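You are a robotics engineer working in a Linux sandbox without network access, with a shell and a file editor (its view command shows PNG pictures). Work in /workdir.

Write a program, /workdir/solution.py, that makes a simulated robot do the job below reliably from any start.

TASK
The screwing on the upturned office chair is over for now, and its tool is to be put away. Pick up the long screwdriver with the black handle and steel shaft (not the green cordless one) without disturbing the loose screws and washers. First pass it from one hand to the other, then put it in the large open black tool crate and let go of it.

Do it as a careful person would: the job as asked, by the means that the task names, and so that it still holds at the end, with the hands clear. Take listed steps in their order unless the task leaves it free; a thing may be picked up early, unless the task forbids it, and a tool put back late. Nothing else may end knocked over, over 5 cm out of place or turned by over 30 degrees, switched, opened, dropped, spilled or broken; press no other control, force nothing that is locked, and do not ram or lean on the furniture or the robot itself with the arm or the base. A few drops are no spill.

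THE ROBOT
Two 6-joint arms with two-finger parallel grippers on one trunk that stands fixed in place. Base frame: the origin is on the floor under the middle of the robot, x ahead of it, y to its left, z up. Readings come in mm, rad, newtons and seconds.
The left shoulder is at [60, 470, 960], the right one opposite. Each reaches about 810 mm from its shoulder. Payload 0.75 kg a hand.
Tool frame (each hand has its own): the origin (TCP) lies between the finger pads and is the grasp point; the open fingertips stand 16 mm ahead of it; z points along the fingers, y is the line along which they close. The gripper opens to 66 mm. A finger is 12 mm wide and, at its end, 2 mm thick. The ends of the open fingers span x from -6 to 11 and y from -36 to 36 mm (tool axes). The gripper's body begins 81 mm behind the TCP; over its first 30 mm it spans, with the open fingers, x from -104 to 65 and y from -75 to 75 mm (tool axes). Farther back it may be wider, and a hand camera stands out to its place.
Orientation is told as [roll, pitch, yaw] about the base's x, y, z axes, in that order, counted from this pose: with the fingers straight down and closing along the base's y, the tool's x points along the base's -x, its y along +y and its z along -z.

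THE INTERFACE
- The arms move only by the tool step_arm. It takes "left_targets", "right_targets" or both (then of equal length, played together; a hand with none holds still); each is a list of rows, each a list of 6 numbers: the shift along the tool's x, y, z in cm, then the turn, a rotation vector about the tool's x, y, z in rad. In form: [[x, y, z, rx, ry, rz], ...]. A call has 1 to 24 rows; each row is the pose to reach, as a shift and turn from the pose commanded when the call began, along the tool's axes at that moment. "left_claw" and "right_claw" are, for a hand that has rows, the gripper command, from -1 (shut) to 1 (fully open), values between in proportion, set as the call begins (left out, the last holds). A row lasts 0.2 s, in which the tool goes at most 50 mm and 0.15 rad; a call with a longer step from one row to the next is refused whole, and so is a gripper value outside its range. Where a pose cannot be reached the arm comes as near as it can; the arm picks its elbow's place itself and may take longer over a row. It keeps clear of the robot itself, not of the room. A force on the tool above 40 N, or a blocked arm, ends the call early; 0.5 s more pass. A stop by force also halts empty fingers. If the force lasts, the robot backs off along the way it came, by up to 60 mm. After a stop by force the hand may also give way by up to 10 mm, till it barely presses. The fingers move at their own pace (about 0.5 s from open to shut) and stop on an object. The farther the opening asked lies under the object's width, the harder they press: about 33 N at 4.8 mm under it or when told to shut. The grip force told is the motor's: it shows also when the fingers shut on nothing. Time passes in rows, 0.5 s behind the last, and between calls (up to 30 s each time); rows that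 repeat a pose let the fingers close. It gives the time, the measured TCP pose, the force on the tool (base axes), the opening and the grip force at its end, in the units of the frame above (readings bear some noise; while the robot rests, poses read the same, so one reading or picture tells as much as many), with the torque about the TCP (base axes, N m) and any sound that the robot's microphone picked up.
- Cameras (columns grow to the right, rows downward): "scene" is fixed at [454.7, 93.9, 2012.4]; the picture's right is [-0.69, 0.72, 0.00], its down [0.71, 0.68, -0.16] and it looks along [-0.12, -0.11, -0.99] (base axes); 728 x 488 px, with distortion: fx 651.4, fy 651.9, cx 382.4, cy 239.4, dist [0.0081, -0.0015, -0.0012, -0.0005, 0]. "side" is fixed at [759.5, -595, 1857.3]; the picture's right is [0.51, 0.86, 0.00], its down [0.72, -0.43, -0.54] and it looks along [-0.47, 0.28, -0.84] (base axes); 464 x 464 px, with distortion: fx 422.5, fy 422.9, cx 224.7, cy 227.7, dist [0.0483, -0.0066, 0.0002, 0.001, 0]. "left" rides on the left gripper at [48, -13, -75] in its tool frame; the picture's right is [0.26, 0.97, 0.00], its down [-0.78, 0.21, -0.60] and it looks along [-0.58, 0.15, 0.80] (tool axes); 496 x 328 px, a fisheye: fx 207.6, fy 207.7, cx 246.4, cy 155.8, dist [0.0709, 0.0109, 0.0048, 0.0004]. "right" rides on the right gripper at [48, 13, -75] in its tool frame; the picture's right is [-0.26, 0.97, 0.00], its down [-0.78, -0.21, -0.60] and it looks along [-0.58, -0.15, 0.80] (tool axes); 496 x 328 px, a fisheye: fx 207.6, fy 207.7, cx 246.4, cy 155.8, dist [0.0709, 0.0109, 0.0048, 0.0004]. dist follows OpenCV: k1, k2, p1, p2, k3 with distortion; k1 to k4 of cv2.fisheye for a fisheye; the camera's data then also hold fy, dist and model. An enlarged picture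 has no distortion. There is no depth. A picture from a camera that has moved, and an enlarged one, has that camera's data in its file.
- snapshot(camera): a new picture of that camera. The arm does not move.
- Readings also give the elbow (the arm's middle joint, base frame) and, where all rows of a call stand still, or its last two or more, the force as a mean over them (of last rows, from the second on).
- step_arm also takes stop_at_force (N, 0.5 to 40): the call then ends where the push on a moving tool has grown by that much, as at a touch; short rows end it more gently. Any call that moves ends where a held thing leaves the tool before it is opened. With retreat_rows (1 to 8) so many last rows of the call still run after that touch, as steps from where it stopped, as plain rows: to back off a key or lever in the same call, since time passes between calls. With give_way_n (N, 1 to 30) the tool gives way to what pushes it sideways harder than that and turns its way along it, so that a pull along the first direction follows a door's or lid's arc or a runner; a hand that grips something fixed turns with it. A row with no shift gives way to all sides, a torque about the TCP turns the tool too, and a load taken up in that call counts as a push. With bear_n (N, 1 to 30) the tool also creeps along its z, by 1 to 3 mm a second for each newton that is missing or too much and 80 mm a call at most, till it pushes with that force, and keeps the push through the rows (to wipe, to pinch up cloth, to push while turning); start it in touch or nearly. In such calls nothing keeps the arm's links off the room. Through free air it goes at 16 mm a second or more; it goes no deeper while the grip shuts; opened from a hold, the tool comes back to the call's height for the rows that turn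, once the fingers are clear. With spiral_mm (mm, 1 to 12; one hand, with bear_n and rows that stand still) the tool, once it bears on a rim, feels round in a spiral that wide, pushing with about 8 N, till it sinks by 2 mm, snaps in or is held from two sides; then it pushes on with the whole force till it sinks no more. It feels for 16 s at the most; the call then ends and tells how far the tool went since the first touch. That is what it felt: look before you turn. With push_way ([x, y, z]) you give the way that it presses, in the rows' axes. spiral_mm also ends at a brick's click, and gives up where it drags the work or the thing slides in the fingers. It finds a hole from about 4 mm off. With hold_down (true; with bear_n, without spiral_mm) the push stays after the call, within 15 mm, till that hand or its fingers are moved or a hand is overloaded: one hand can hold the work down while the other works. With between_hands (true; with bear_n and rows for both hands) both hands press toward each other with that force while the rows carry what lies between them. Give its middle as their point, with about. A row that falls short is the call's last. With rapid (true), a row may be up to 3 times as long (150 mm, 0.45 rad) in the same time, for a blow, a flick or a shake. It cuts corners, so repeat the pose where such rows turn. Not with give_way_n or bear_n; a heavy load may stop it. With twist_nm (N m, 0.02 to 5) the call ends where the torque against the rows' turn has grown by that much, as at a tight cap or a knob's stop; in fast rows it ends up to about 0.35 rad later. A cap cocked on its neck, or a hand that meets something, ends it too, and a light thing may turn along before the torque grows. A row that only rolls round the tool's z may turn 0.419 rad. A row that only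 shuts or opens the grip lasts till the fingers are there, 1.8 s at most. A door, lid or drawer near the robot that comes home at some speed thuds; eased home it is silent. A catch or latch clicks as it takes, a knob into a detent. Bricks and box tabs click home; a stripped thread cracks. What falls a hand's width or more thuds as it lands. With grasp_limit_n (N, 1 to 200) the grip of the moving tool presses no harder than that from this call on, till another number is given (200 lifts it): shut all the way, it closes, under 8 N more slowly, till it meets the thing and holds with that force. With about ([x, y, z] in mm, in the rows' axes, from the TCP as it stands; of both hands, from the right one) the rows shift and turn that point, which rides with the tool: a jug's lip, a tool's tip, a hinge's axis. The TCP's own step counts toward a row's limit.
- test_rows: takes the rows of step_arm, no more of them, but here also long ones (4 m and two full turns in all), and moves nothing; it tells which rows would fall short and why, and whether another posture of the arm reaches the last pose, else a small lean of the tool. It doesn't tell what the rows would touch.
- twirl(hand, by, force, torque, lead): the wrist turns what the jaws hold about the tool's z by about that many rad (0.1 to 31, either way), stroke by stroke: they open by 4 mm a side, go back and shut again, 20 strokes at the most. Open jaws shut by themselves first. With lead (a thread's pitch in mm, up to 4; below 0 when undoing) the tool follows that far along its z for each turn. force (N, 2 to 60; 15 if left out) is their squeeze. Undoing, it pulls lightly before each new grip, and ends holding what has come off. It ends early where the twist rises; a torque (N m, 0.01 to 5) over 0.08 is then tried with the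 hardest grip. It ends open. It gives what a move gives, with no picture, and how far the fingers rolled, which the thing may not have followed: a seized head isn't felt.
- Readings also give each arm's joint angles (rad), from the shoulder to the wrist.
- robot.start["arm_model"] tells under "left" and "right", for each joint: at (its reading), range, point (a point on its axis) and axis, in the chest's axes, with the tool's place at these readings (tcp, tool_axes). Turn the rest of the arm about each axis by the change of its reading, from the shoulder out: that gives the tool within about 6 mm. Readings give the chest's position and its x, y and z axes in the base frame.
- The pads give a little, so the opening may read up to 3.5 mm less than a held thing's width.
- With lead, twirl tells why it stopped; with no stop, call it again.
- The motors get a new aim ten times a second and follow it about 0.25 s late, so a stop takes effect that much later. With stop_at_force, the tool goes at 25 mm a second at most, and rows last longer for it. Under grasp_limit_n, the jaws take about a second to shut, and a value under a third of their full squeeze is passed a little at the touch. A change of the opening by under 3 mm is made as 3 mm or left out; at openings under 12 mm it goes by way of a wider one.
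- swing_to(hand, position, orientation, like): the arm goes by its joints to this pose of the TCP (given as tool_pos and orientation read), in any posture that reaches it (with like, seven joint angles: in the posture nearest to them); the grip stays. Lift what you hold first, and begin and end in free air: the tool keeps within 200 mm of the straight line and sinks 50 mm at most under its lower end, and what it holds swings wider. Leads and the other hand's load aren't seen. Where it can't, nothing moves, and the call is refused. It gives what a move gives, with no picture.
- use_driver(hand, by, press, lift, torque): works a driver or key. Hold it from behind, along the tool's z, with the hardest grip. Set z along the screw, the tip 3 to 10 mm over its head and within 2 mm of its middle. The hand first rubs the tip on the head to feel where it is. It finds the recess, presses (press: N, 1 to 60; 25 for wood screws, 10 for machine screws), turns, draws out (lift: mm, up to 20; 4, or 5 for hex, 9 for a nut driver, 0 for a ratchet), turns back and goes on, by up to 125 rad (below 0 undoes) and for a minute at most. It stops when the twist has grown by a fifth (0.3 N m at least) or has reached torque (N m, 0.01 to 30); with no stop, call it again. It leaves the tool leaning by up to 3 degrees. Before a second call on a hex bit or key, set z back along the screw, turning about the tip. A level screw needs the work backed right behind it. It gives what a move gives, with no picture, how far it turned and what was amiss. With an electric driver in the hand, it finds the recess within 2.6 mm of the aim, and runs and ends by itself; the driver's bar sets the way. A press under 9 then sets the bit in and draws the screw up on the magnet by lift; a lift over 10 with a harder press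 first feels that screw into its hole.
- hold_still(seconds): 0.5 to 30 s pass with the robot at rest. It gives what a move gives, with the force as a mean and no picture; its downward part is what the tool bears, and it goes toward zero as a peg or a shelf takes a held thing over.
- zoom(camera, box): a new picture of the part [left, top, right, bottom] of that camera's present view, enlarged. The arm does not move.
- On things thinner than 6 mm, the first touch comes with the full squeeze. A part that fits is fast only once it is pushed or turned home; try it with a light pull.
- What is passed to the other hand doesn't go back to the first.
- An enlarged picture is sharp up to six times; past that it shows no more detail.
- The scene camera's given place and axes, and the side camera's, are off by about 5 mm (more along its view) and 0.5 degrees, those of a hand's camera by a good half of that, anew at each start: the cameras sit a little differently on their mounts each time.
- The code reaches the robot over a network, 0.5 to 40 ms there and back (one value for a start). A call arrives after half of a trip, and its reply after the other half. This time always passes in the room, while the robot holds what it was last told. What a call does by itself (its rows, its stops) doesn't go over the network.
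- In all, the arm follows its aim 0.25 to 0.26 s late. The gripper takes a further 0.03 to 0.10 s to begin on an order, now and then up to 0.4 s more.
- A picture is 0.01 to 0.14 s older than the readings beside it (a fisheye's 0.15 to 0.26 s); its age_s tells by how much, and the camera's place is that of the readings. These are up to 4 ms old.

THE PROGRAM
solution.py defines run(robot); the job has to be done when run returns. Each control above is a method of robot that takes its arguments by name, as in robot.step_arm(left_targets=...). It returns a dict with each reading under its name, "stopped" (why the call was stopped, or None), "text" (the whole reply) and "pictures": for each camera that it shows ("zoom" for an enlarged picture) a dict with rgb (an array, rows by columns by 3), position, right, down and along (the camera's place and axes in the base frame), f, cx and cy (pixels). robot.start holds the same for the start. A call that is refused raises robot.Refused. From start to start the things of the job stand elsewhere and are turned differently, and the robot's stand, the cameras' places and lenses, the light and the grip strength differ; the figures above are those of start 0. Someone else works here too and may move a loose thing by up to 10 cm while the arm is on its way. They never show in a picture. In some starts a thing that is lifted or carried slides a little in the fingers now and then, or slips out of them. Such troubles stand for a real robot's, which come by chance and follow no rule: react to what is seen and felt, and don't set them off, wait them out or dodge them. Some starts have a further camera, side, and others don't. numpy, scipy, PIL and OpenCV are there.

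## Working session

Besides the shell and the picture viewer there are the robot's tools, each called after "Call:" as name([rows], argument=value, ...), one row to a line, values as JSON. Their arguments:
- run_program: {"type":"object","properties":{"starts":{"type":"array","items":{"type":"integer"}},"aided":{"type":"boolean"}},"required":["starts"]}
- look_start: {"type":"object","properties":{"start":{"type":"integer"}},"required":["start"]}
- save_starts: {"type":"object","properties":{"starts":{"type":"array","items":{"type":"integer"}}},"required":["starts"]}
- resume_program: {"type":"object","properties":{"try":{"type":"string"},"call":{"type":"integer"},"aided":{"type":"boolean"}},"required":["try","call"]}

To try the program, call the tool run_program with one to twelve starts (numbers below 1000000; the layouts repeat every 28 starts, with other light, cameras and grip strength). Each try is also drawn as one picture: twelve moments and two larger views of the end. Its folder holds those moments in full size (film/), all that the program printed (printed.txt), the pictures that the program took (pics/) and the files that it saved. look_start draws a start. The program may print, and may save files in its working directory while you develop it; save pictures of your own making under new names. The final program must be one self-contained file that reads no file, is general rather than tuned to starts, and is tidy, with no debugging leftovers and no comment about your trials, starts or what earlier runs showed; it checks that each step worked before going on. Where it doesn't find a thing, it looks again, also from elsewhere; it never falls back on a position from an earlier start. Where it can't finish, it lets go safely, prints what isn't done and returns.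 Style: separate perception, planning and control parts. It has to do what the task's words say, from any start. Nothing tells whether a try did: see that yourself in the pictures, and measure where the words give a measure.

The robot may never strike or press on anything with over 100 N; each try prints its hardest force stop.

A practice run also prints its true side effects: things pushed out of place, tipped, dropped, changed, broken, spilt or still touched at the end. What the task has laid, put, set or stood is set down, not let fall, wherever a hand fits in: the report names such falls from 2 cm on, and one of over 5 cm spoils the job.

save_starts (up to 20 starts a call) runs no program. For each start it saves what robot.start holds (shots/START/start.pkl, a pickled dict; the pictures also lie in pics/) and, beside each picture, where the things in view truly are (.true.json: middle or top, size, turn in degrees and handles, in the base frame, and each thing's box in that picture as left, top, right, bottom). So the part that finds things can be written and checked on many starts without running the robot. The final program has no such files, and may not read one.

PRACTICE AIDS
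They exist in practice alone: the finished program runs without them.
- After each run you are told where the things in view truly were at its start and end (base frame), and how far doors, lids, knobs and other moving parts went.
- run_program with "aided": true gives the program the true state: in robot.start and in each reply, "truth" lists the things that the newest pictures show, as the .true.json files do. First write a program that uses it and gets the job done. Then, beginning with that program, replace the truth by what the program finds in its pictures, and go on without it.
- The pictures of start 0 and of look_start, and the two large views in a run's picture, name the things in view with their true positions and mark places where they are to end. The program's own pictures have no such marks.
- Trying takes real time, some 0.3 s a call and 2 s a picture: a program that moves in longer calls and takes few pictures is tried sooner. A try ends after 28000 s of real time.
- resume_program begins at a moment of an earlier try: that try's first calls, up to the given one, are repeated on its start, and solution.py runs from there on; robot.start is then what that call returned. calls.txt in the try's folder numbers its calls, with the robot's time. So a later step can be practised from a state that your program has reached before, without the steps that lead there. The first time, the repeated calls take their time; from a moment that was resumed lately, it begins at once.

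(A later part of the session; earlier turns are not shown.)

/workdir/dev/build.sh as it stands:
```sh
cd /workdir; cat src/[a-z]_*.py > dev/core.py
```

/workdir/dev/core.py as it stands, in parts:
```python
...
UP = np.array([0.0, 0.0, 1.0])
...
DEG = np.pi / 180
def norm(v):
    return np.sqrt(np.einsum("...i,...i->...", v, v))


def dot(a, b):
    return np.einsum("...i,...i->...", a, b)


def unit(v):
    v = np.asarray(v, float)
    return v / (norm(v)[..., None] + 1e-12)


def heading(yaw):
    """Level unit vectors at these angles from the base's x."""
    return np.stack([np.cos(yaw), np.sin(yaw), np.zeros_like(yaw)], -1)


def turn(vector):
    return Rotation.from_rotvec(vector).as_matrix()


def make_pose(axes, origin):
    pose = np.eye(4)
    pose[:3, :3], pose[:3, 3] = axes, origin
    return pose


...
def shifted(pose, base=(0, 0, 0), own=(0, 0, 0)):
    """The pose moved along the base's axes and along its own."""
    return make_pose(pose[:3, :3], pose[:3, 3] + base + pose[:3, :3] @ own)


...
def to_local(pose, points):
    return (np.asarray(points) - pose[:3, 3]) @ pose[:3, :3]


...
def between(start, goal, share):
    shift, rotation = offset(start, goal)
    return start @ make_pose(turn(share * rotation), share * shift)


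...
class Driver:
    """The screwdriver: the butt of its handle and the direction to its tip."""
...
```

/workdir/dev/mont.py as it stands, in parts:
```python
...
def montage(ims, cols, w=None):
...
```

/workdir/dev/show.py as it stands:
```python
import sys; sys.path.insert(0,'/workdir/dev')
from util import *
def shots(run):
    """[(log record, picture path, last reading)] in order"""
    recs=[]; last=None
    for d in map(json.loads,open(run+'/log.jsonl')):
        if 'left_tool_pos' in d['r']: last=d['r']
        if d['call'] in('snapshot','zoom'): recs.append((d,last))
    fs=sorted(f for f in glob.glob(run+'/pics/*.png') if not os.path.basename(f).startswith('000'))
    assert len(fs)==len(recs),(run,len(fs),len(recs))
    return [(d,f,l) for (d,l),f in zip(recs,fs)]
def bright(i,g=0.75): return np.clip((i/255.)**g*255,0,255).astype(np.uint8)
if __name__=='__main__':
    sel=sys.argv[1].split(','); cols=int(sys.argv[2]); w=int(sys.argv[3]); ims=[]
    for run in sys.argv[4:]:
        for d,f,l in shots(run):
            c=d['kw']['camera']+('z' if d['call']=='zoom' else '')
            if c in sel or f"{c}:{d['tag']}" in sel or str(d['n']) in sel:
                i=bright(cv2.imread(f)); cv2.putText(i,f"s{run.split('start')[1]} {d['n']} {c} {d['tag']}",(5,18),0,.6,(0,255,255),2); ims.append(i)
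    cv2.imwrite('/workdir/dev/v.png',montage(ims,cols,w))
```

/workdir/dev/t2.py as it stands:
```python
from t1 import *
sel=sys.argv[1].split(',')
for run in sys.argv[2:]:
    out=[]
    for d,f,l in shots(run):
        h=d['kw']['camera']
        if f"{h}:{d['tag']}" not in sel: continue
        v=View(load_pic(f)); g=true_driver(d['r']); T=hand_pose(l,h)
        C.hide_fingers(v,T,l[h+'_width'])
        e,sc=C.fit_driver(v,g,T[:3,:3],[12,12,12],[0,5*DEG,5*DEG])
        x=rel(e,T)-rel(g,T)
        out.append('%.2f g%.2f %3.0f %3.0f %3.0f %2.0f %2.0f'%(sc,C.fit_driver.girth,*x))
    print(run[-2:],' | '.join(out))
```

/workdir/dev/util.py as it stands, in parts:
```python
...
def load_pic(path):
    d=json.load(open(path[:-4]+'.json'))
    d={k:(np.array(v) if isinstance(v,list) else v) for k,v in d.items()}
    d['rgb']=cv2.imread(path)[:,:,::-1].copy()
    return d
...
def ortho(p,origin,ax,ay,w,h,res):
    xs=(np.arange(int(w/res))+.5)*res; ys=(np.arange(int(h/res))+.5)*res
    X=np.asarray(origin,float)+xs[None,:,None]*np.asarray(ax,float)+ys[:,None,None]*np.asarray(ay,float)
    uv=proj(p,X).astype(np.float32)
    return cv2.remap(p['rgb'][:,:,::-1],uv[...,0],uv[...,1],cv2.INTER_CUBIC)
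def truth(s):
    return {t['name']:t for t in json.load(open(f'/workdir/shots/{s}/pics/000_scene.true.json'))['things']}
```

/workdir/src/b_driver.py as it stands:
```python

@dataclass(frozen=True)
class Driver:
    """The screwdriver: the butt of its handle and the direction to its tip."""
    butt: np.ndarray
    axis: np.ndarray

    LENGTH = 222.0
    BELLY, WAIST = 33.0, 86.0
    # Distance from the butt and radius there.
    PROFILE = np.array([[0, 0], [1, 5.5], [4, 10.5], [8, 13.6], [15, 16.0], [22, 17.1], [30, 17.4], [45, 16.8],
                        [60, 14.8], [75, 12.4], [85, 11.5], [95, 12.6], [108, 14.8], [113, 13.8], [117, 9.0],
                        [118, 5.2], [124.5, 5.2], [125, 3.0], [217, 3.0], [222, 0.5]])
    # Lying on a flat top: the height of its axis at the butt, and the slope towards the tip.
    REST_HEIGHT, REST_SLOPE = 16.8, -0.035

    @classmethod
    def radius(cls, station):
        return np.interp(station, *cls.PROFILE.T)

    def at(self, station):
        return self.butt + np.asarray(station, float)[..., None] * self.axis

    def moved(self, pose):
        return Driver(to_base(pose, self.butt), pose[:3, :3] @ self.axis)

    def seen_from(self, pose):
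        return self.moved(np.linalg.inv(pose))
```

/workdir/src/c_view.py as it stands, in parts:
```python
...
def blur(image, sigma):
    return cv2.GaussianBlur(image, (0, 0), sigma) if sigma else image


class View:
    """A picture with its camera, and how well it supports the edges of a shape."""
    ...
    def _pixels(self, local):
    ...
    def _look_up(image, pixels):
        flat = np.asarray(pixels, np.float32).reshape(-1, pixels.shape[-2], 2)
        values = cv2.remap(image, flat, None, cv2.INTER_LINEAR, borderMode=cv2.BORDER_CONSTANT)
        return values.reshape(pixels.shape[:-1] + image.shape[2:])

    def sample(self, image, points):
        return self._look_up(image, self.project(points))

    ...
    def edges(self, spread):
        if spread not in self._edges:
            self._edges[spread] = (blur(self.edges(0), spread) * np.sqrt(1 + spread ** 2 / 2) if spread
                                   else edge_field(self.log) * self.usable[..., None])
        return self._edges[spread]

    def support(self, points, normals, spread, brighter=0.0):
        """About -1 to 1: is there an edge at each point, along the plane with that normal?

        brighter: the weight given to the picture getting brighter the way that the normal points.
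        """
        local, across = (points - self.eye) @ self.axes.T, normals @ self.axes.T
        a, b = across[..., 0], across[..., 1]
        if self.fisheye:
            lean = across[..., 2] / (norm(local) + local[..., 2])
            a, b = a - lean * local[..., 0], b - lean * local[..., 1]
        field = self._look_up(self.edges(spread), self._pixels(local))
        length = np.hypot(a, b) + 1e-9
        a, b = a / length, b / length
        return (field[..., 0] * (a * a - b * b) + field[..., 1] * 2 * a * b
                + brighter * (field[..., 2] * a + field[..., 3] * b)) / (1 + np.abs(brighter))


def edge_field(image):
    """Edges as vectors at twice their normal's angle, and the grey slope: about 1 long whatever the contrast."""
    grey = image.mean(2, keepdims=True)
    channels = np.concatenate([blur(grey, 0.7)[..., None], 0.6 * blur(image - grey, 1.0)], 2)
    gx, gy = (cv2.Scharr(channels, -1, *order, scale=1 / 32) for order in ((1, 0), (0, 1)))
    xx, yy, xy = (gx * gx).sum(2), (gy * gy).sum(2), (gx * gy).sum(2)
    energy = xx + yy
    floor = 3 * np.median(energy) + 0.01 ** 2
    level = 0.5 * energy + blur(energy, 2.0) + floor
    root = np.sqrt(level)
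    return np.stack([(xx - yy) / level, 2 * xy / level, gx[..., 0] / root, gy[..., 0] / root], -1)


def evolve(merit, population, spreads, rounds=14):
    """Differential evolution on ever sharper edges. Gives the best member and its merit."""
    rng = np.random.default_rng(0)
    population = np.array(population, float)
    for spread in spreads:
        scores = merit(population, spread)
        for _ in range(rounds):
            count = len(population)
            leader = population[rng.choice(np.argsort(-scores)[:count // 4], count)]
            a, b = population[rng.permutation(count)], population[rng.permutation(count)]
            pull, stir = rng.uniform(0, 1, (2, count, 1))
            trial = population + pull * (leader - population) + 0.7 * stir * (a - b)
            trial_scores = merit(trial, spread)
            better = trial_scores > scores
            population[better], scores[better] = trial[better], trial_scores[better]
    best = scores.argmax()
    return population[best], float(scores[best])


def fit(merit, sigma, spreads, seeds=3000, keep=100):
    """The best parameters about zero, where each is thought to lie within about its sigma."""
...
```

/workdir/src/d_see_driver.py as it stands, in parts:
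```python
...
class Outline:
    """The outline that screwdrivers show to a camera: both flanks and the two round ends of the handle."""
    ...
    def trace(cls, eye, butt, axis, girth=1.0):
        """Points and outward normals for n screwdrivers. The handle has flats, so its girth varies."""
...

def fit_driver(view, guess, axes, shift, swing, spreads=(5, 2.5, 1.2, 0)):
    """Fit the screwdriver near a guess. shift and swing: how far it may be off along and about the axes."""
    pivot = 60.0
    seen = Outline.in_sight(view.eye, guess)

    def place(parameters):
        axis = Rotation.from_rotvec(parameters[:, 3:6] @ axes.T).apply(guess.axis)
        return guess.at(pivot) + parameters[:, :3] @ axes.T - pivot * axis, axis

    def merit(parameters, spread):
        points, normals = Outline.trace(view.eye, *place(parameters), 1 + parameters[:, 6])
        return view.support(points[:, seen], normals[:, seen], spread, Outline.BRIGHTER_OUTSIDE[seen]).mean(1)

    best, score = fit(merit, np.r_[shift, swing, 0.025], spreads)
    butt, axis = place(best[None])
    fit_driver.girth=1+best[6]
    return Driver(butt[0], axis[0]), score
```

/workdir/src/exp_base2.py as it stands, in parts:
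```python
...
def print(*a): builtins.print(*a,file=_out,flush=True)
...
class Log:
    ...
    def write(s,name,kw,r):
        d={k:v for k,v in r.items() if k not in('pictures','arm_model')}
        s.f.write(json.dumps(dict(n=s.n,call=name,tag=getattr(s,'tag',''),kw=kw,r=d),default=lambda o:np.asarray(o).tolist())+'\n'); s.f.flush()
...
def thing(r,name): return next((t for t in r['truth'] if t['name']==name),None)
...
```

View /workdir/dev/v.png

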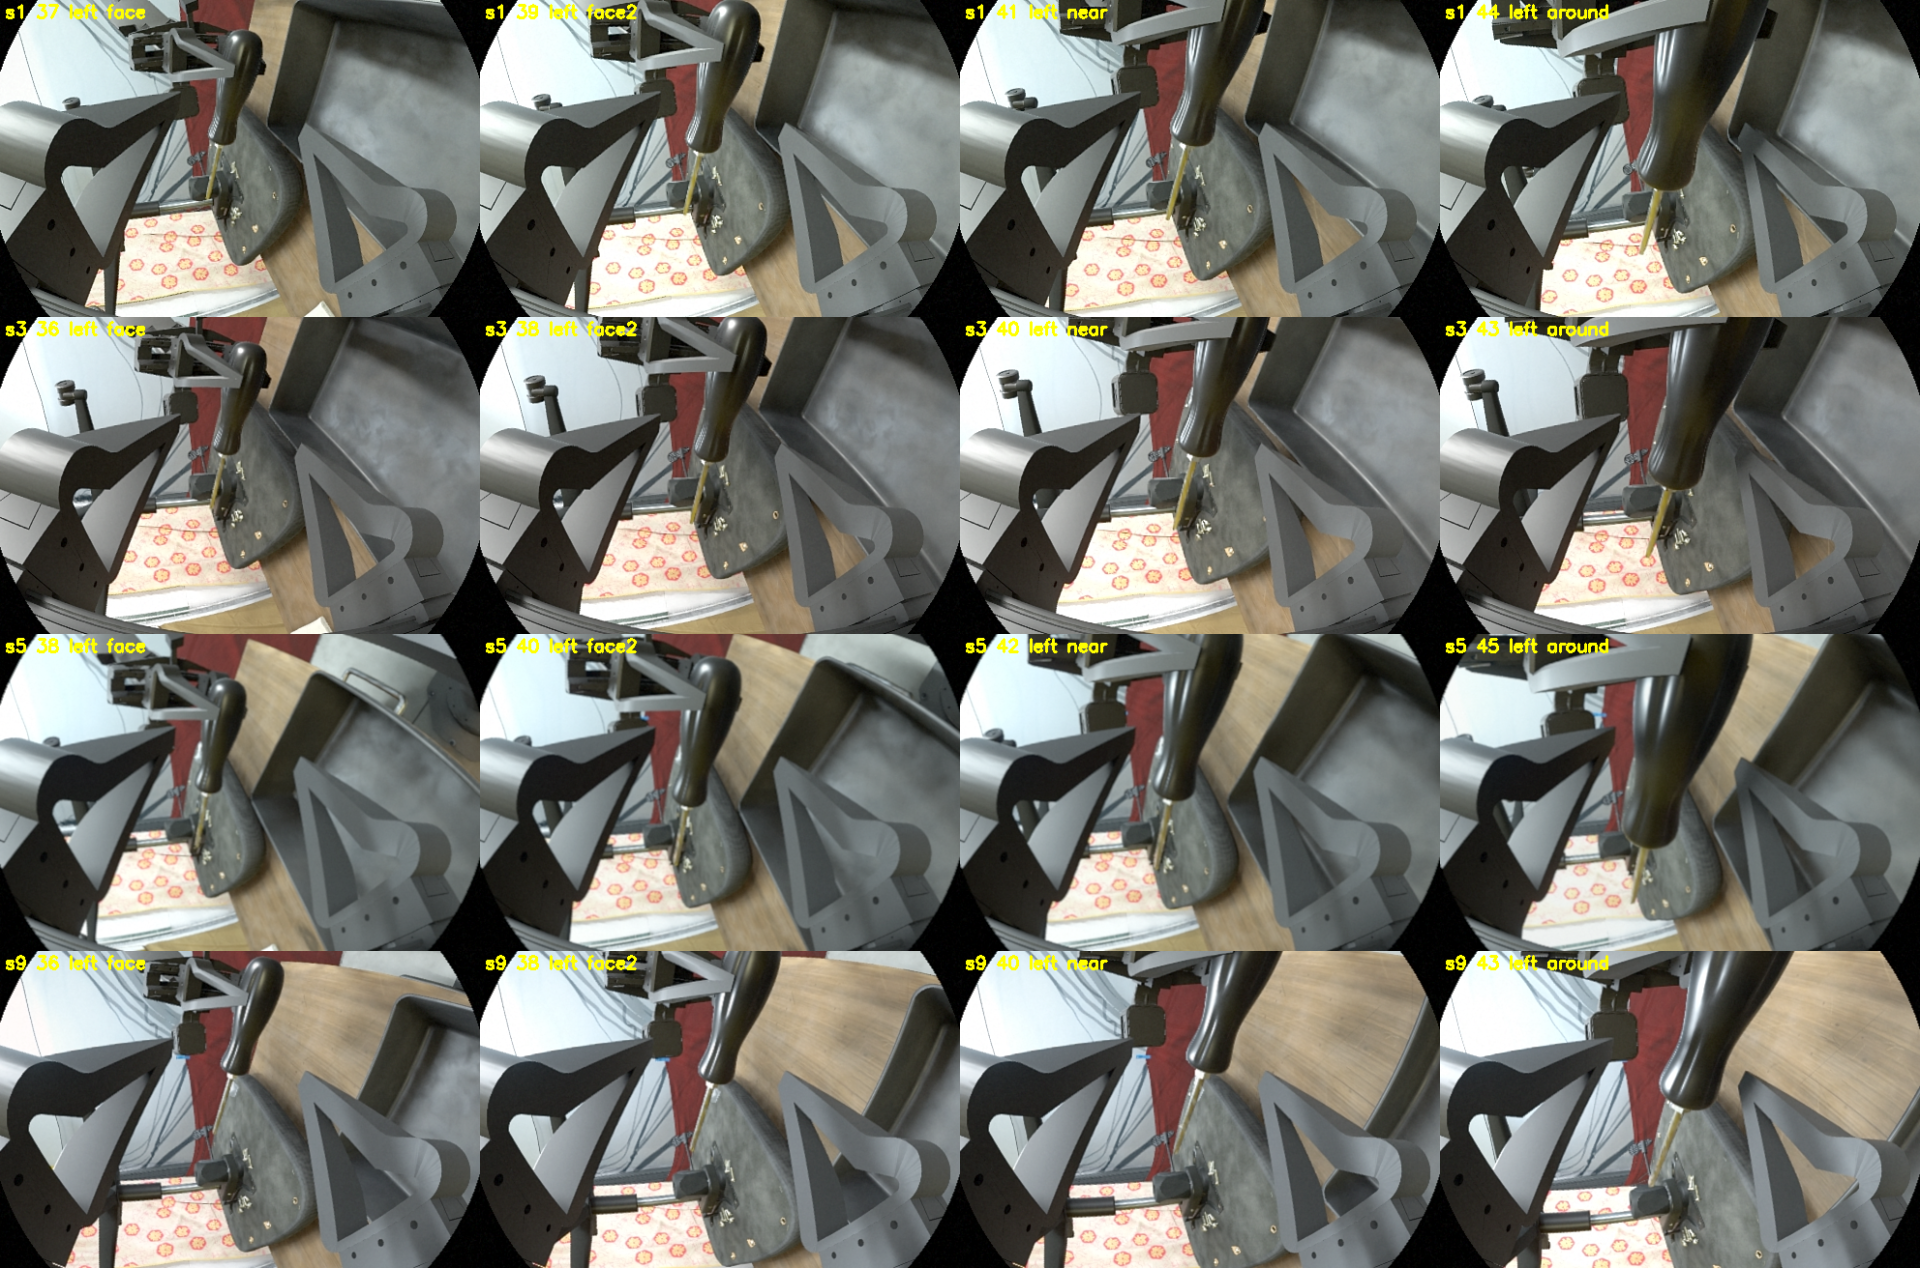

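```bash
cd /workdir && python - <<'EOF'
import re
s=open('src/c_view.py').read()
i=s.index('def evolve(')
s=s[:i]+'''def fit(merit, pixels, sigma, spreads, seeds=6000, climbers=160, steps=30):
    """The best parameters about zero, where each is thought to lie within about its sigma, and their merit.

    Many guesses climb on their own over ever sharper edges, in steps that move the shape by about the
    width of these edges. pixels(parameters) gives the points of the shape in the picture, and its normals.
    """
    sigma, rng = np.asarray(sigma, float), np.random.default_rng(0)
    count = len(sigma)
    points, normals = pixels(np.vstack([np.zeros(count), 0.02 * np.diag(sigma)]))
    slopes = dot(points[1:] - points[0], normals[0]) / 0.02
    stiffness, directions = np.linalg.eigh(slopes @ slopes.T / slopes.shape[1])

    def posterior(normalised, spread):
        return merit(normalised * sigma, spread) - 0.004 * dot(normalised, normalised)

    pool = rng.normal(size=(seeds, count))
    pool[0] = 0
    pool = pool[np.argsort(-posterior(pool, spreads[0]))[:climbers]]
    for spread in (*spreads, spreads[-1]):
        scores = posterior(pool, spread)
        stride = directions / np.sqrt(stiffness / (1 + spread ** 2) + 2)
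        for _ in range(steps):
            trial = pool + (rng.normal(size=pool.shape) * rng.uniform(0.1, 0.7, (len(pool), 1))) @ stride.T
            trial_scores = posterior(trial, spread)
            better = trial_scores > scores
            pool[better], scores[better] = trial[better], trial_scores[better]
        if spread == spreads[-1]:
            pool = np.repeat(pool[np.argsort(-scores)[:climbers // 8]], 4, 0)
    best = pool[0] * sigma
    return best, float(merit(best[None], spreads[-1])[0])
'''
s=s.replace('''    def support(self, points, normals, spread, brighter=0.0):
        """About -1 to 1: is there an edge at each point, along the plane with that normal?

        brighter: the weight given to the picture getting brighter the way that the normal points.
        """
        local, across = (points - self.eye) @ self.axes.T, normals @ self.axes.T
        a, b = across[..., 0], across[..., 1]
        if self.fisheye:
            lean = across[..., 2] / (norm(local) + local[..., 2])
            a, b = a - lean * local[..., 0], b - lean * local[..., 1]
        field = self._look_up(self.edges(spread), self._pixels(local))
        length = np.hypot(a, b) + 1e-9
        a, b = a / length, b / length
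''','''    def contour(self, points, normals):
        """Pixels of points on an outline, and its normals in the picture. Each given normal is square to the sight."""
        local, across = (points - self.eye) @ self.axes.T, normals @ self.axes.T
        flat = across[..., :2]
        if self.fisheye:
            flat = flat - (across[..., 2] / (norm(local) + local[..., 2]))[..., None] * local[..., :2]
        return self._pixels(local), unit(flat)

    def support(self, pixels, normals, spread, brighter=0.0):
        """About -1 to 1: is there an edge at each pixel, square to its normal?

        brighter: the weight given to the picture getting brighter the way that the normal points.
        """
        field = self._look_up(self.edges(spread), pixels)
        a, b = normals[..., 0], normals[..., 1]
''')
open('src/c_view.py','w').write(s)
s=open('src/d_see_driver.py').read()
i=s.index('    def merit(parameters, spread):')
s=s[:i]+'''    def pixels(parameters):
        points, normals = Outline.trace(view.eye, *place(parameters), 1 + parameters[:, 6])
        return view.contour(points[:, seen], normals[:, seen])

    def merit(parameters, spread):
        return view.support(*pixels(parameters), spread, Outline.BRIGHTER_OUTSIDE[seen]*(POL if spread else 1)).mean(1)

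    best, score = fit(merit, pixels, np.r_[shift, swing, 0.025], spreads)
    butt, axis = place(best[None])
    fit_driver.girth=1+best[6]
    return Driver(butt[0], axis[0]), score
POL=1
'''
s=s.replace('spreads=(5, 2.5, 1.2, 0)','spreads=(2.5, 1.2, 0)')
open('src/d_see_driver.py','w').write(s)
EOF
sh dev/build.sh; time python dev/t2.py right:hover,right:hover2,right:near runs/006_start* && python dev/t2.py left:face,left:face2,left:near,left:around,left:over runs/006_start*
```

```text
t1 0.74 g0.97  -1  -3   4  3 -2 | 0.74 g0.97   1  -3   5  3 -3 | 0.71 g0.97   1  -3   3  3 -2 | 0.62 g1.01  15  -8   8  4  2
t2 0.73 g0.97  -2  -3   6 -2 -2 | 0.69 g0.95  -1  -3   2 -2 -0 | 0.69 g0.97  -1  -3   4 -2 -1 | 0.59 g1.00   4  -1   3 -2  1
t3 0.71 g0.96   2   3   1 -2  1 | 0.69 g0.96   2   2   3 -2 -0 | 0.68 g0.96   2   1   2 -2  0 | 0.61 g1.01   3  -6   0 -1 -0
t4 0.78 g0.98   4  -3   2  2  3 | 0.77 g0.97   2  -4   3  3  3 | 0.71 g0.97   1  -3   1  2  3 | 0.60 g0.99  -9   5  -6  1 -2
t5 0.72 g0.99   4   4  -8 -2  4 | 0.71 g0.95   3   3 -11 -2  4 | 0.65 g0.99   1   2 -10 -2  4 | 0.56 g0.99 -15   6 -22 -3 -3
t6 0.74 g0.97   6  -1   0 -6  2 | 0.75 g0.95   5  -1  -1 -6  2 | 0.70 g1.00   4  -2   1 -6  1 | 0.57 g1.00  -3  -3  -8 -6 -2
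t7 0.76 g0.98  -1   6   6  5 -0 | 0.76 g0.98  -1   5   5  5 -1 | 0.73 g0.98  -0   4   4  5  0 | 0.54 g0.99  -5  -2   3  4 -3
t9 0.76 g0.98   3  -1   4  2 -3 | 0.76 g0.99   4  -2   5  2 -3 | 0.76 g1.00   6  -2   6  2 -4 | 0.64 g1.02  25  -9  10  3  2
t1 0.53 g1.02   2  -1  -0  1  1 | 0.54 g1.01   1  -0  -1  1  5 | 0.45 g1.01   3  -0  -1  1  3 | 0.45 g1.00   1   0   1  1 -1 | 0.52 g1.01   1   3   1  1  1
t2 0.57 g1.00  -4   4   0  2  2 | 0.57 g1.01  -3   3   1  2  3 | 0.51 g0.99  -3   2  -0  2 -1 | 0.46 g1.00  -2   3   2  3 -1 | 0.51 g1.01  -9  -3   2  3 -1
t3 0.51 g1.00   7   6   9  0  3 | 0.54 g1.00   7   4   8  1  2 | 0.48 g1.03   7   4   9  1  1 | 0.51 g1.02   5   4   9  0 -2 | 0.58 g1.01  -2   3   6  2  3
t4 0.54 g0.99 -28  -6  -6  1 -7 | 0.60 g1.00 -24  -5 -14  1 -5 | 0.60 g0.99 -21  -5 -15  1 -4 | 0.53 g1.00 -19  -3 -16  0 -4 | 0.43 g0.99  -1  -6  -2  1 -3
t5 0.58 g1.00 -14 -10  -1  1 -2 | 0.61 g1.00 -13  -9  -4  1 -1 | 0.54 g1.01 -10  -8  -8  1 -1 | 0.47 g0.99 -11  -7  -7  1 -1 | 0.51 g0.98   2  -3  -2 -1 -2
t6 0.53 g1.01  15  -5  -4 -0  4 | 0.47 g1.02  14  -4  -1 -0  6 | 0.47 g0.98   3  -1  15 -1  0 | 0.47 g1.00  10  -3   1 -0  3 | 0.54 g1.00  10   2  -2  1  3
t7 0.54 g1.02  -1   6  -1  1 -2 | 0.62 g1.03   0   5   2  1 -3 | 0.51 g1.00   1   4  -1  1 -2 | 0.54 g1.00   3   3   1  1 -1 | 0.54 g0.99  -3  -5   0  2 -1
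t9 0.58 g1.00  25   9   4 -2  5 | 0.55 g1.02  22   8   7 -2  5 | 0.47 g0.97  13  15  35 -4 -0 | 0.44 g1.02  16   7  14 -3  1
real	0m14.848s
user	0m14.411s
sys	0m0.615s
```

```bash
cd /workdir && python - <<'EOF'
import sys; sys.path.insert(0,'dev')
from show import *
ims=[]
for s in (0,5,13,22):
    for c in ('scene','side'):
        p=load_pic(f'shots/{s}/pics/000_{c}.png')
        i=bright(ortho(p,[1150,600,835],[0,-1,0],[-1,0,0],1250,1050,2.6))
        cv2.putText(i,f's{s} {c}',(5,18),0,.6,(0,255,255),2); ims.append(i)
cv2.imwrite('dev/v.png',montage(ims,4,480))
for t in truth(0).values(): print(t['name'],t.get('centre'),t.get('size'),t.get('yaw'))
EOF
```

```text
black screwdriver [593.0, -320.0, 838.0] [36.0, 32.0, 222.0] -147.0
open tool crate [319.0, 208.0, 800.0] [420.0, 220.0, 100.0] 92.0
castor [547.0, -4.0, 1269.0] [50.0, 18.0, 73.0] -90.0
wheels of the front left castor [547.0, -6.0, 1282.0] None None
```

View /workdir/dev/v.png

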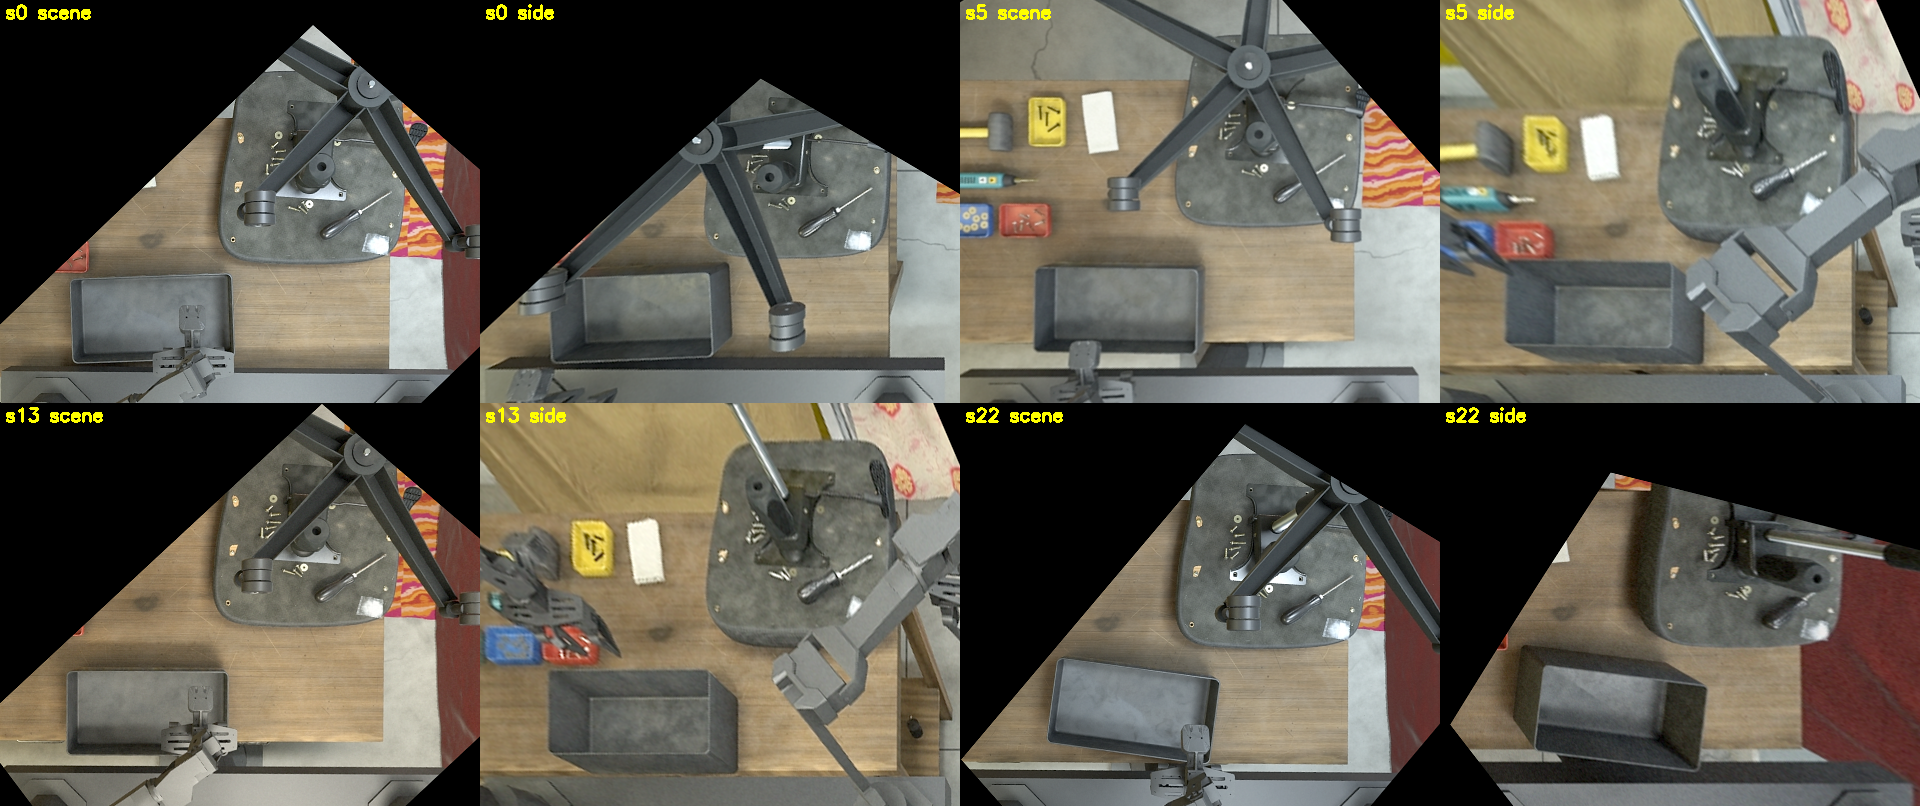

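```bash
cd /workdir && python - <<'EOF'
import sys; sys.path.insert(0,'dev')
from show import *
# median over all starts, in the chair's frame
out=[]
for z,cams in ((822,('scene','side')),(1205,('scene',))):
    st=[]
    for s in range(40):
        c=np.array(truth(s)['black screwdriver']['centre'])[:2]+[177,117]
        for cam in cams:
            p=load_pic(f'shots/{s}/pics/000_{cam}.png')
            i=ortho(p,[c[0]+400,c[1]+400,z],[0,-1,0],[-1,0,0],800,800,1).astype(np.float32)
            m=i.sum(2)==0; i[m]=np.nan; st.append(i.astype(np.float16))
    st=np.array(st); im=np.zeros((800,800,3),np.float32)
    for r in range(0,800,100): im[r:r+100]=np.nanmedian(st[:,r:r+100].astype(np.float32),0)
    im=bright(np.nan_to_num(im).astype(np.uint8),0.6)
    for k in range(0,801,100):
        cv2.line(im,(k,0),(k,800),(0,255,255),1); cv2.line(im,(0,k),(800,k),(0,255,255),1)
    out.append(im)
cv2.imwrite('dev/v.png',np.hstack(out))
EOF
```

```text
<stdin>:14: RuntimeWarning: All-NaN slice encountered
```

View /workdir/dev/v.png

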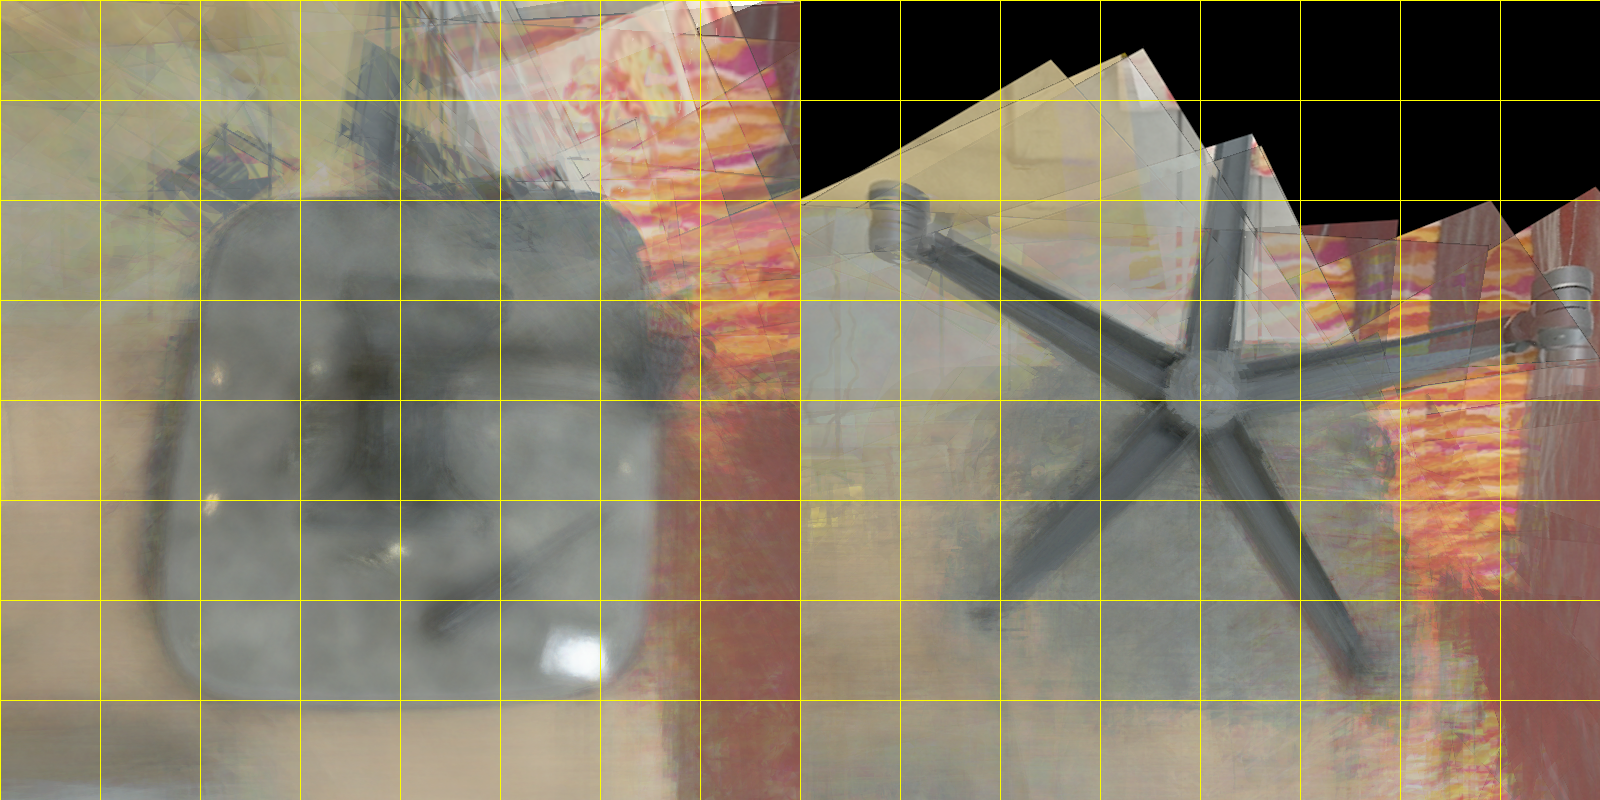

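```bash
cd /workdir && cat > src/b_more.py <<'EOF'


def wire(corners, step=14.0):
    """Rows of a point and the direction there, along a chain of corners."""
    corners, rows = np.asarray(corners, float), []
    for a, b in zip(corners[:-1], corners[1:]):
        count = max(1, round(norm(b - a) / step))
        rows += [np.r_[a + (k + 0.5) / count * (b - a), unit(b - a)] for k in range(count)]
    return np.array(rows)


def rectangle(x, y, z):
    return [[x, y, z], [-x, y, z], [-x, -y, z], [x, -y, z], [x, y, z]]


def distance_to_box(points, low, high):
    """Below zero inside."""
    beyond = np.maximum(low - points, points - high)
    return norm(np.maximum(beyond, 0)) + np.minimum(beyond.max(-1), 0)


def seat_outline(z):
    angle = np.linspace(0, 2 * np.pi, 201)
    reach = (np.abs(np.cos(angle)) ** 5 + np.abs(np.sin(angle)) ** 5) ** -0.2
    along, across = reach * np.cos(angle), reach * np.sin(angle)
    return np.stack([255 * along - 48, (232 - 26 * along) * across, np.full_like(angle, z)], -1)[::2]


@dataclass(frozen=True)
class Crate:
    """The tool crate. Its frame lies under its middle, with x along it."""
    pose: np.ndarray

    HALF = np.array([210.0, 110.0])
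    FLOOR, RIM = TABLE + 3, TABLE + 100
    LEVEL, TURNS = RIM, np.arange(0, 180, 3) * DEG
    OUTLINE = wire(rectangle(209, 109, RIM))
    WIRE = np.vstack([OUTLINE, wire(rectangle(206, 106, FLOOR), 28)]
                     + [wire([[x, y, TABLE], [x, y, RIM]], 25) for x, y, _ in rectangle(207, 107, 0)[:4]])

    def holds(self, points, margin=0.0):
        return (np.abs(to_local(self.pose, points)[..., :2]) < self.HALF - margin).all(-1)

    def distance(self, points):
        """From the walls."""
        local = to_local(self.pose, points)
        aside = np.abs(distance_to_box(local[..., :2], 2 - self.HALF, self.HALF - 2)) - 2
        return np.hypot(np.maximum(aside, 0), np.maximum(local[..., 2] - self.RIM, 0))


@dataclass(frozen=True)
class Chair:
    """The upturned chair. Its frame lies under the gas lift, with x towards the backrest."""
    pose: np.ndarray

    SEAT = TABLE + 75
    LEGS = heading((64.5 + 72 * np.arange(5)) * DEG)
    LEVEL, TURNS = SEAT - 20, np.arange(-180, 180, 4) * DEG
    OUTLINE = wire(seat_outline(LEVEL))
    WIRE = np.vstack([OUTLINE] + [wire([50 * leg + 23 * side * np.cross(UP, leg) + 1190 * UP,
                                        280 * leg + 15 * side * np.cross(UP, leg) + 1222 * UP], 20)
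                                  for leg in LEGS for side in (-1, 1)])
EOF
python - <<'EOF'
s=open('/workdir/src/b_driver.py').read()
if 'TABLE' not in s:
    s='''

# ---------------------------------------------------------------------------------------------
# The shapes of things
# ---------------------------------------------------------------------------------------------

TABLE = 750.0
'''+s
open('/workdir/src/b_driver.py','w').write(s)
EOF
cat > src/e_search.py <<'EOF'


def search_level(view, height, points, normals, brighter, turns, grain, count):
    """Where a flat outline fits best on a level plane in the arms' reach: a list of poses."""
    radius = int(norm(points).max() / grain) + 2
    xs, ys = (np.arange(low - radius * grain, high + radius * grain, grain) for low, high in WORKSPACE)
    grid = np.stack([*np.meshgrid(xs, ys), np.full((len(ys), len(xs)), height)], -1)
    shown = cv2.erode(view.sample(view.usable, grid), np.ones((5, 5), np.uint8))
    field = blur(edge_field(view.sample(view.log, grid), shown) * shown[..., None], 1.0).astype(np.float32)
    best = np.full((len(ys) - 2 * radius, len(xs) - 2 * radius), -np.inf, np.float32)
    best_turn = np.zeros_like(best)
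    for yaw in turns:
        axes = turn(yaw * UP)[:2, :2]
        columns, rows = (np.round(points @ axes.T / grain).astype(int) + radius).T
        a, b = (normals @ axes.T).T
        template = np.zeros((2 * radius + 1, 2 * radius + 1, 4), np.float32)
        np.add.at(template, (rows, columns), np.stack([a * a - b * b, 2 * a * b, brighter * a, brighter * b], -1))
        scores = cv2.matchTemplate(field, template, cv2.TM_CCORR)
        best_turn[scores > best] = yaw
        best = np.maximum(best, scores)
    poses = []
    for _ in range(count):
        row, column = np.unravel_index(best.argmax(), best.shape)
        poses.append(make_pose(turn(best_turn[row, column] * UP), [xs[column + radius], ys[row + radius], 0]))
        cv2.circle(best, (int(column), int(row)), round(30 / grain), -1e9, -1)
    return poses


def fit_wire(view, thing):
    """Fit a crate or chair near where it is thought to stand."""
    def place(parameters):
        axes = Rotation.from_rotvec(parameters[:, 3:] * UP).as_matrix() @ thing.pose[:3, :3]
        return axes, thing.pose[:3, 3] + parameters[:, :3]

    def pixels(parameters):
        axes, origins = place(parameters)
        points = thing.WIRE[:, :3] @ axes.swapaxes(1, 2) + origins[:, None]
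        return view.contour(points, np.cross(thing.WIRE[:, 3:] @ axes.swapaxes(1, 2), points - view.eye))

    best, score = fit(lambda parameters, spread: view.support(*pixels(parameters), spread).mean(1),
                      pixels, [15, 15, 6, 3 * DEG], (2.5, 1.2), seeds=600, climbers=24, steps=20)
    axes, origins = place(best[None])
    return replace(thing, pose=make_pose(axes[0], origins[0] * [1, 1, 0])), score


def find_furniture(views, kind):
    """The crate or the chair, as all views together show it, and how well."""
    outline, findings = kind.OUTLINE, []
    for view in views:
        for pose in search_level(view, kind.LEVEL, outline[:, :2], np.cross(outline[:, 3:], UP)[:, :2], 0.0,
                                 kind.TURNS, 5.0, 3):
            fits = [fit_wire(other, kind(pose)) for other in views]
            weights = np.array([max(score, 0.01) for _, score in fits]) ** 2
            mean = between(fits[0][0].pose, fits[-1][0].pose, weights[-1] / weights.sum())
            findings.append((kind(mean), weights.sum() ** 0.5, [score for _, score in fits]))
    return sorted(findings, key=lambda finding: -finding[1])


def search_driver(view, support, count=3):
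    """Guesses at a screwdriver that lies on a level top of that height."""
    lying = Driver(np.array([-70.0, 0, Driver.REST_HEIGHT]), unit([1, 0, Driver.REST_SLOPE]))
    points, normals = (part[0, :, :2] for part in Outline.trace(1e4 * UP, lying.butt[None], lying.axis[None]))
    poses = search_level(view, support + 14, points, unit(normals), Outline.BRIGHTER_OUTSIDE,
                         np.arange(0, 360, 3) * DEG, 2.5, count)
    return [lying.moved(shifted(pose, support * UP)) for pose in poses]
EOF
python - <<'EOF'
s=open('/workdir/src/c_view.py').read()
s=s.replace('def edge_field(image):','def edge_field(image, usable):').replace('np.median(energy)','np.median(energy[usable > 0] if usable.any() else energy)').replace('edge_field(self.log) *','edge_field(self.log, self.usable) *')
open('/workdir/src/c_view.py','w').write(s)
s=open('/workdir/src/b_driver.py').read()
s=s.replace('TABLE = 750.0\n','TABLE = 750.0\nWORKSPACE = ((130, 1000), (-700, 700))\n')
open('/workdir/src/b_driver.py','w').write(s)
EOF
cat > dev/t3.py <<'EOF'
from t1 import *
def yaw(p): return np.degrees(np.arctan2(p[1,0],p[0,0]))
for s in map(int,sys.argv[2:]):
    tr=truth(s); vs=[View(load_pic(f'shots/{s}/pics/000_{c}.png')) for c in sys.argv[1].split(',')]
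    t=time.time(); out=f'{s:2d}'
    for kind,c,y in ((C.Crate,np.array(tr['open tool crate']['centre'])[:2],tr['open tool crate']['yaw']),(C.Chair,np.array(tr['black screwdriver']['centre'])[:2]+[177,117],0)):
        f=C.find_furniture(vs,kind); b=f[0]
        other=[g[1] for g in f if np.linalg.norm(g[0].pose[:2,3]-b[0].pose[:2,3])>30]
        dy=(yaw(b[0].pose)-y+90)%180-90 if kind is C.Crate else yaw(b[0].pose)
        out+=' | %4.0f %4.0f %5.1f  %s 2nd %.2f'%(*(b[0].pose[:2,3]-c),dy,' '.join('%.2f'%x for x in b[2]),max(other+[0]))
    print(out,'%.1fs'%(time.time()-t),flush=True)
EOF
sh dev/build.sh; python dev/t3.py scene,side $(seq 0 13) > /tmp/a.txt & python dev/t3.py scene,side $(seq 14 27) > /tmp/b.txt; wait; cat /tmp/a.txt /tmp/b.txt
```

```text
Traceback (most recent call last):
  File "/workdir/dev/t3.py", line 1, in <module>
    from t1 import *
  File "/workdir/dev/t1.py", line 3, in <module>
    import core as C
  File "/workdir/dev/core.py", line 147, in <module>
    class Crate:
  File "/workdir/dev/core.py", line 156, in Crate
    + [wire([[x, y, TABLE], [x, y, RIM]], 25) for x, y, _ in rectangle(207, 107, 0)[:4]])
                                   ^^^
NameError: name 'RIM' is not defined
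Traceback (most recent call last):
  File "/workdir/dev/t3.py", line 1, in <module>
    from t1 import *
  File "/workdir/dev/t1.py", line 3, in <module>
    import core as C
  File "/workdir/dev/core.py", line 147, in <module>
    class Crate:
  File "/workdir/dev/core.py", line 156, in Crate
    + [wire([[x, y, TABLE], [x, y, RIM]], 25) for x, y, _ in rectangle(207, 107, 0)[:4]])
                                   ^^^
NameError: name 'RIM' is not defined
```

```bash
cd /workdir && python - <<'EOF'
s=open('src/b_more.py').read()
s=s.replace('''    WIRE = np.vstack([OUTLINE, wire(rectangle(206, 106, FLOOR), 28)]
                     + [wire([[x, y, TABLE], [x, y, RIM]], 25) for x, y, _ in rectangle(207, 107, 0)[:4]])''','''    WIRE = np.vstack([OUTLINE, wire(rectangle(206, 106, FLOOR), 28)]
                     + [wire(edge, 25) for edge in zip(rectangle(207, 107, FLOOR)[:4], rectangle(207, 107, RIM))])''')
open('src/b_more.py','w').write(s)
EOF
sh dev/build.sh; export OMP_NUM_THREADS=1; python dev/t3.py scene,side $(seq 0 13) > /tmp/a.txt & python dev/t3.py scene,side $(seq 14 27) > /tmp/b.txt; wait; cat /tmp/a.txt /tmp/b.txt
```

```text
 0 |    7   -6   0.1  0.64 0.62 2nd 0.63 |    7  -15  -1.0  0.35 0.30 2nd 0.24 4.5s
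 1 |   -3   -5   0.2  0.62 0.74 2nd 0.53 |   -2  -13  -0.1  0.43 0.27 2nd 0.35 4.4s
 2 |    1   12   0.5  0.55 0.69 2nd 0.45 |    4   -0  -1.1  0.26 0.26 2nd 0.26 4.2s
 3 |   -1   -2   0.3  0.69 0.72 2nd 0.41 | -498  282  -2.1  0.14 0.14 2nd 0.19 4.3s
 4 |   -5   -1  -0.5  0.67 0.74 2nd 0.40 |  -10  -19  -1.2  0.30 0.29 2nd 0.29 4.4s
 5 |   -6    8  -0.1  0.65 0.59 2nd 0.51 | -463  775 -87.0  0.24 0.22 2nd 0.26 4.6s
 6 |    5   -2   0.8  0.65 0.70 2nd 0.40 |    3  -22  -1.1  0.24 0.25 2nd 0.26 4.5s
 7 |   -5   -1  -0.1  0.68 0.51 2nd 0.54 | -479  -28 -171.9  0.09 0.22 2nd 0.23 4.7s
 8 |    0   -4  -0.5  0.44 0.51 2nd 0.43 |  -87  -60 -97.6  0.18 0.20 2nd 0.23 4.6s
 9 |    2   -2  -0.3  0.68 0.66 2nd 0.47 |    9    7  -0.1  0.26 0.33 2nd 0.29 4.6s
10 |    3    7  -0.6  0.68 0.66 2nd 0.53 |    7   -2  -0.3  0.17 0.29 2nd 0.26 4.6s
11 |   -0   -1  -0.3  0.57 0.62 2nd 0.73 |   -7  -18  -1.1  0.18 0.50 2nd 0.24 4.6s
12 |   -0    2   0.4  0.70 0.62 2nd 0.56 |  -84  -53 -95.9  0.15 0.20 2nd 0.23 4.6s
13 |    5    1  -0.1  0.58 0.62 2nd 0.49 |    4  -14  -2.3  0.34 0.38 2nd 0.23 4.5s
14 |   -8   -3   0.5  0.55 0.64 2nd 0.50 | -528 -202  92.3  0.20 0.18 2nd 0.24 4.5s
15 |   -8   -2  -0.2  0.54 0.54 2nd 0.52 |  -13  -10  -1.2  0.31 0.17 2nd 0.25 4.5s
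16 |    0    4  -0.1  0.68 0.59 2nd 0.64 |    6    6  -0.1  0.42 0.30 2nd 0.28 4.5s
17 |   -1    3   0.1  0.72 0.58 2nd 0.00 |    4   -4  -0.4  0.30 0.23 2nd 0.26 4.6s
18 |   -1   -3   0.2  0.57 0.79 2nd 0.35 |   -7  -15  -0.6  0.31 0.33 2nd 0.30 4.6s
19 |   -0   -5   0.5  0.68 0.79 2nd 0.40 |   -9  -14  -0.4  0.25 0.25 2nd 0.27 4.6s
20 |    5   -7  -0.1  0.60 0.72 2nd 0.59 |    7  -21   0.2  0.33 0.25 2nd 0.24 4.6s
21 |   -0   -2  -0.1  0.63 0.73 2nd 0.56 |   -9  -33  -0.4  0.29 0.38 2nd 0.36 4.6s
22 |   -4    0  -0.8  0.66 0.69 2nd 0.69 |   -7  -25  -1.6  0.30 0.26 2nd 0.36 4.5s
23 |    0    4   0.5  0.71 0.59 2nd 0.56 | -278  790  10.1  0.03 0.21 2nd 0.19 4.5s
24 |   -6    1   0.0  0.74 0.68 2nd 0.57 | -471    8  95.3  0.17 0.16 2nd 0.20 4.5s
25 |   -6    5  -0.2  0.51 0.71 2nd 0.39 |   -3   -5  -0.5  0.29 0.29 2nd 0.28 4.4s
26 |    4    2   0.1  0.49 0.67 2nd 0.35 |  -10  -25  -1.7  0.12 0.29 2nd 0.20 4.6s
27 |    4    1   0.2  0.56 0.70 2nd 0.62 |    6   -6  -1.5  0.22 0.13 2nd 0.26 4.5s
```

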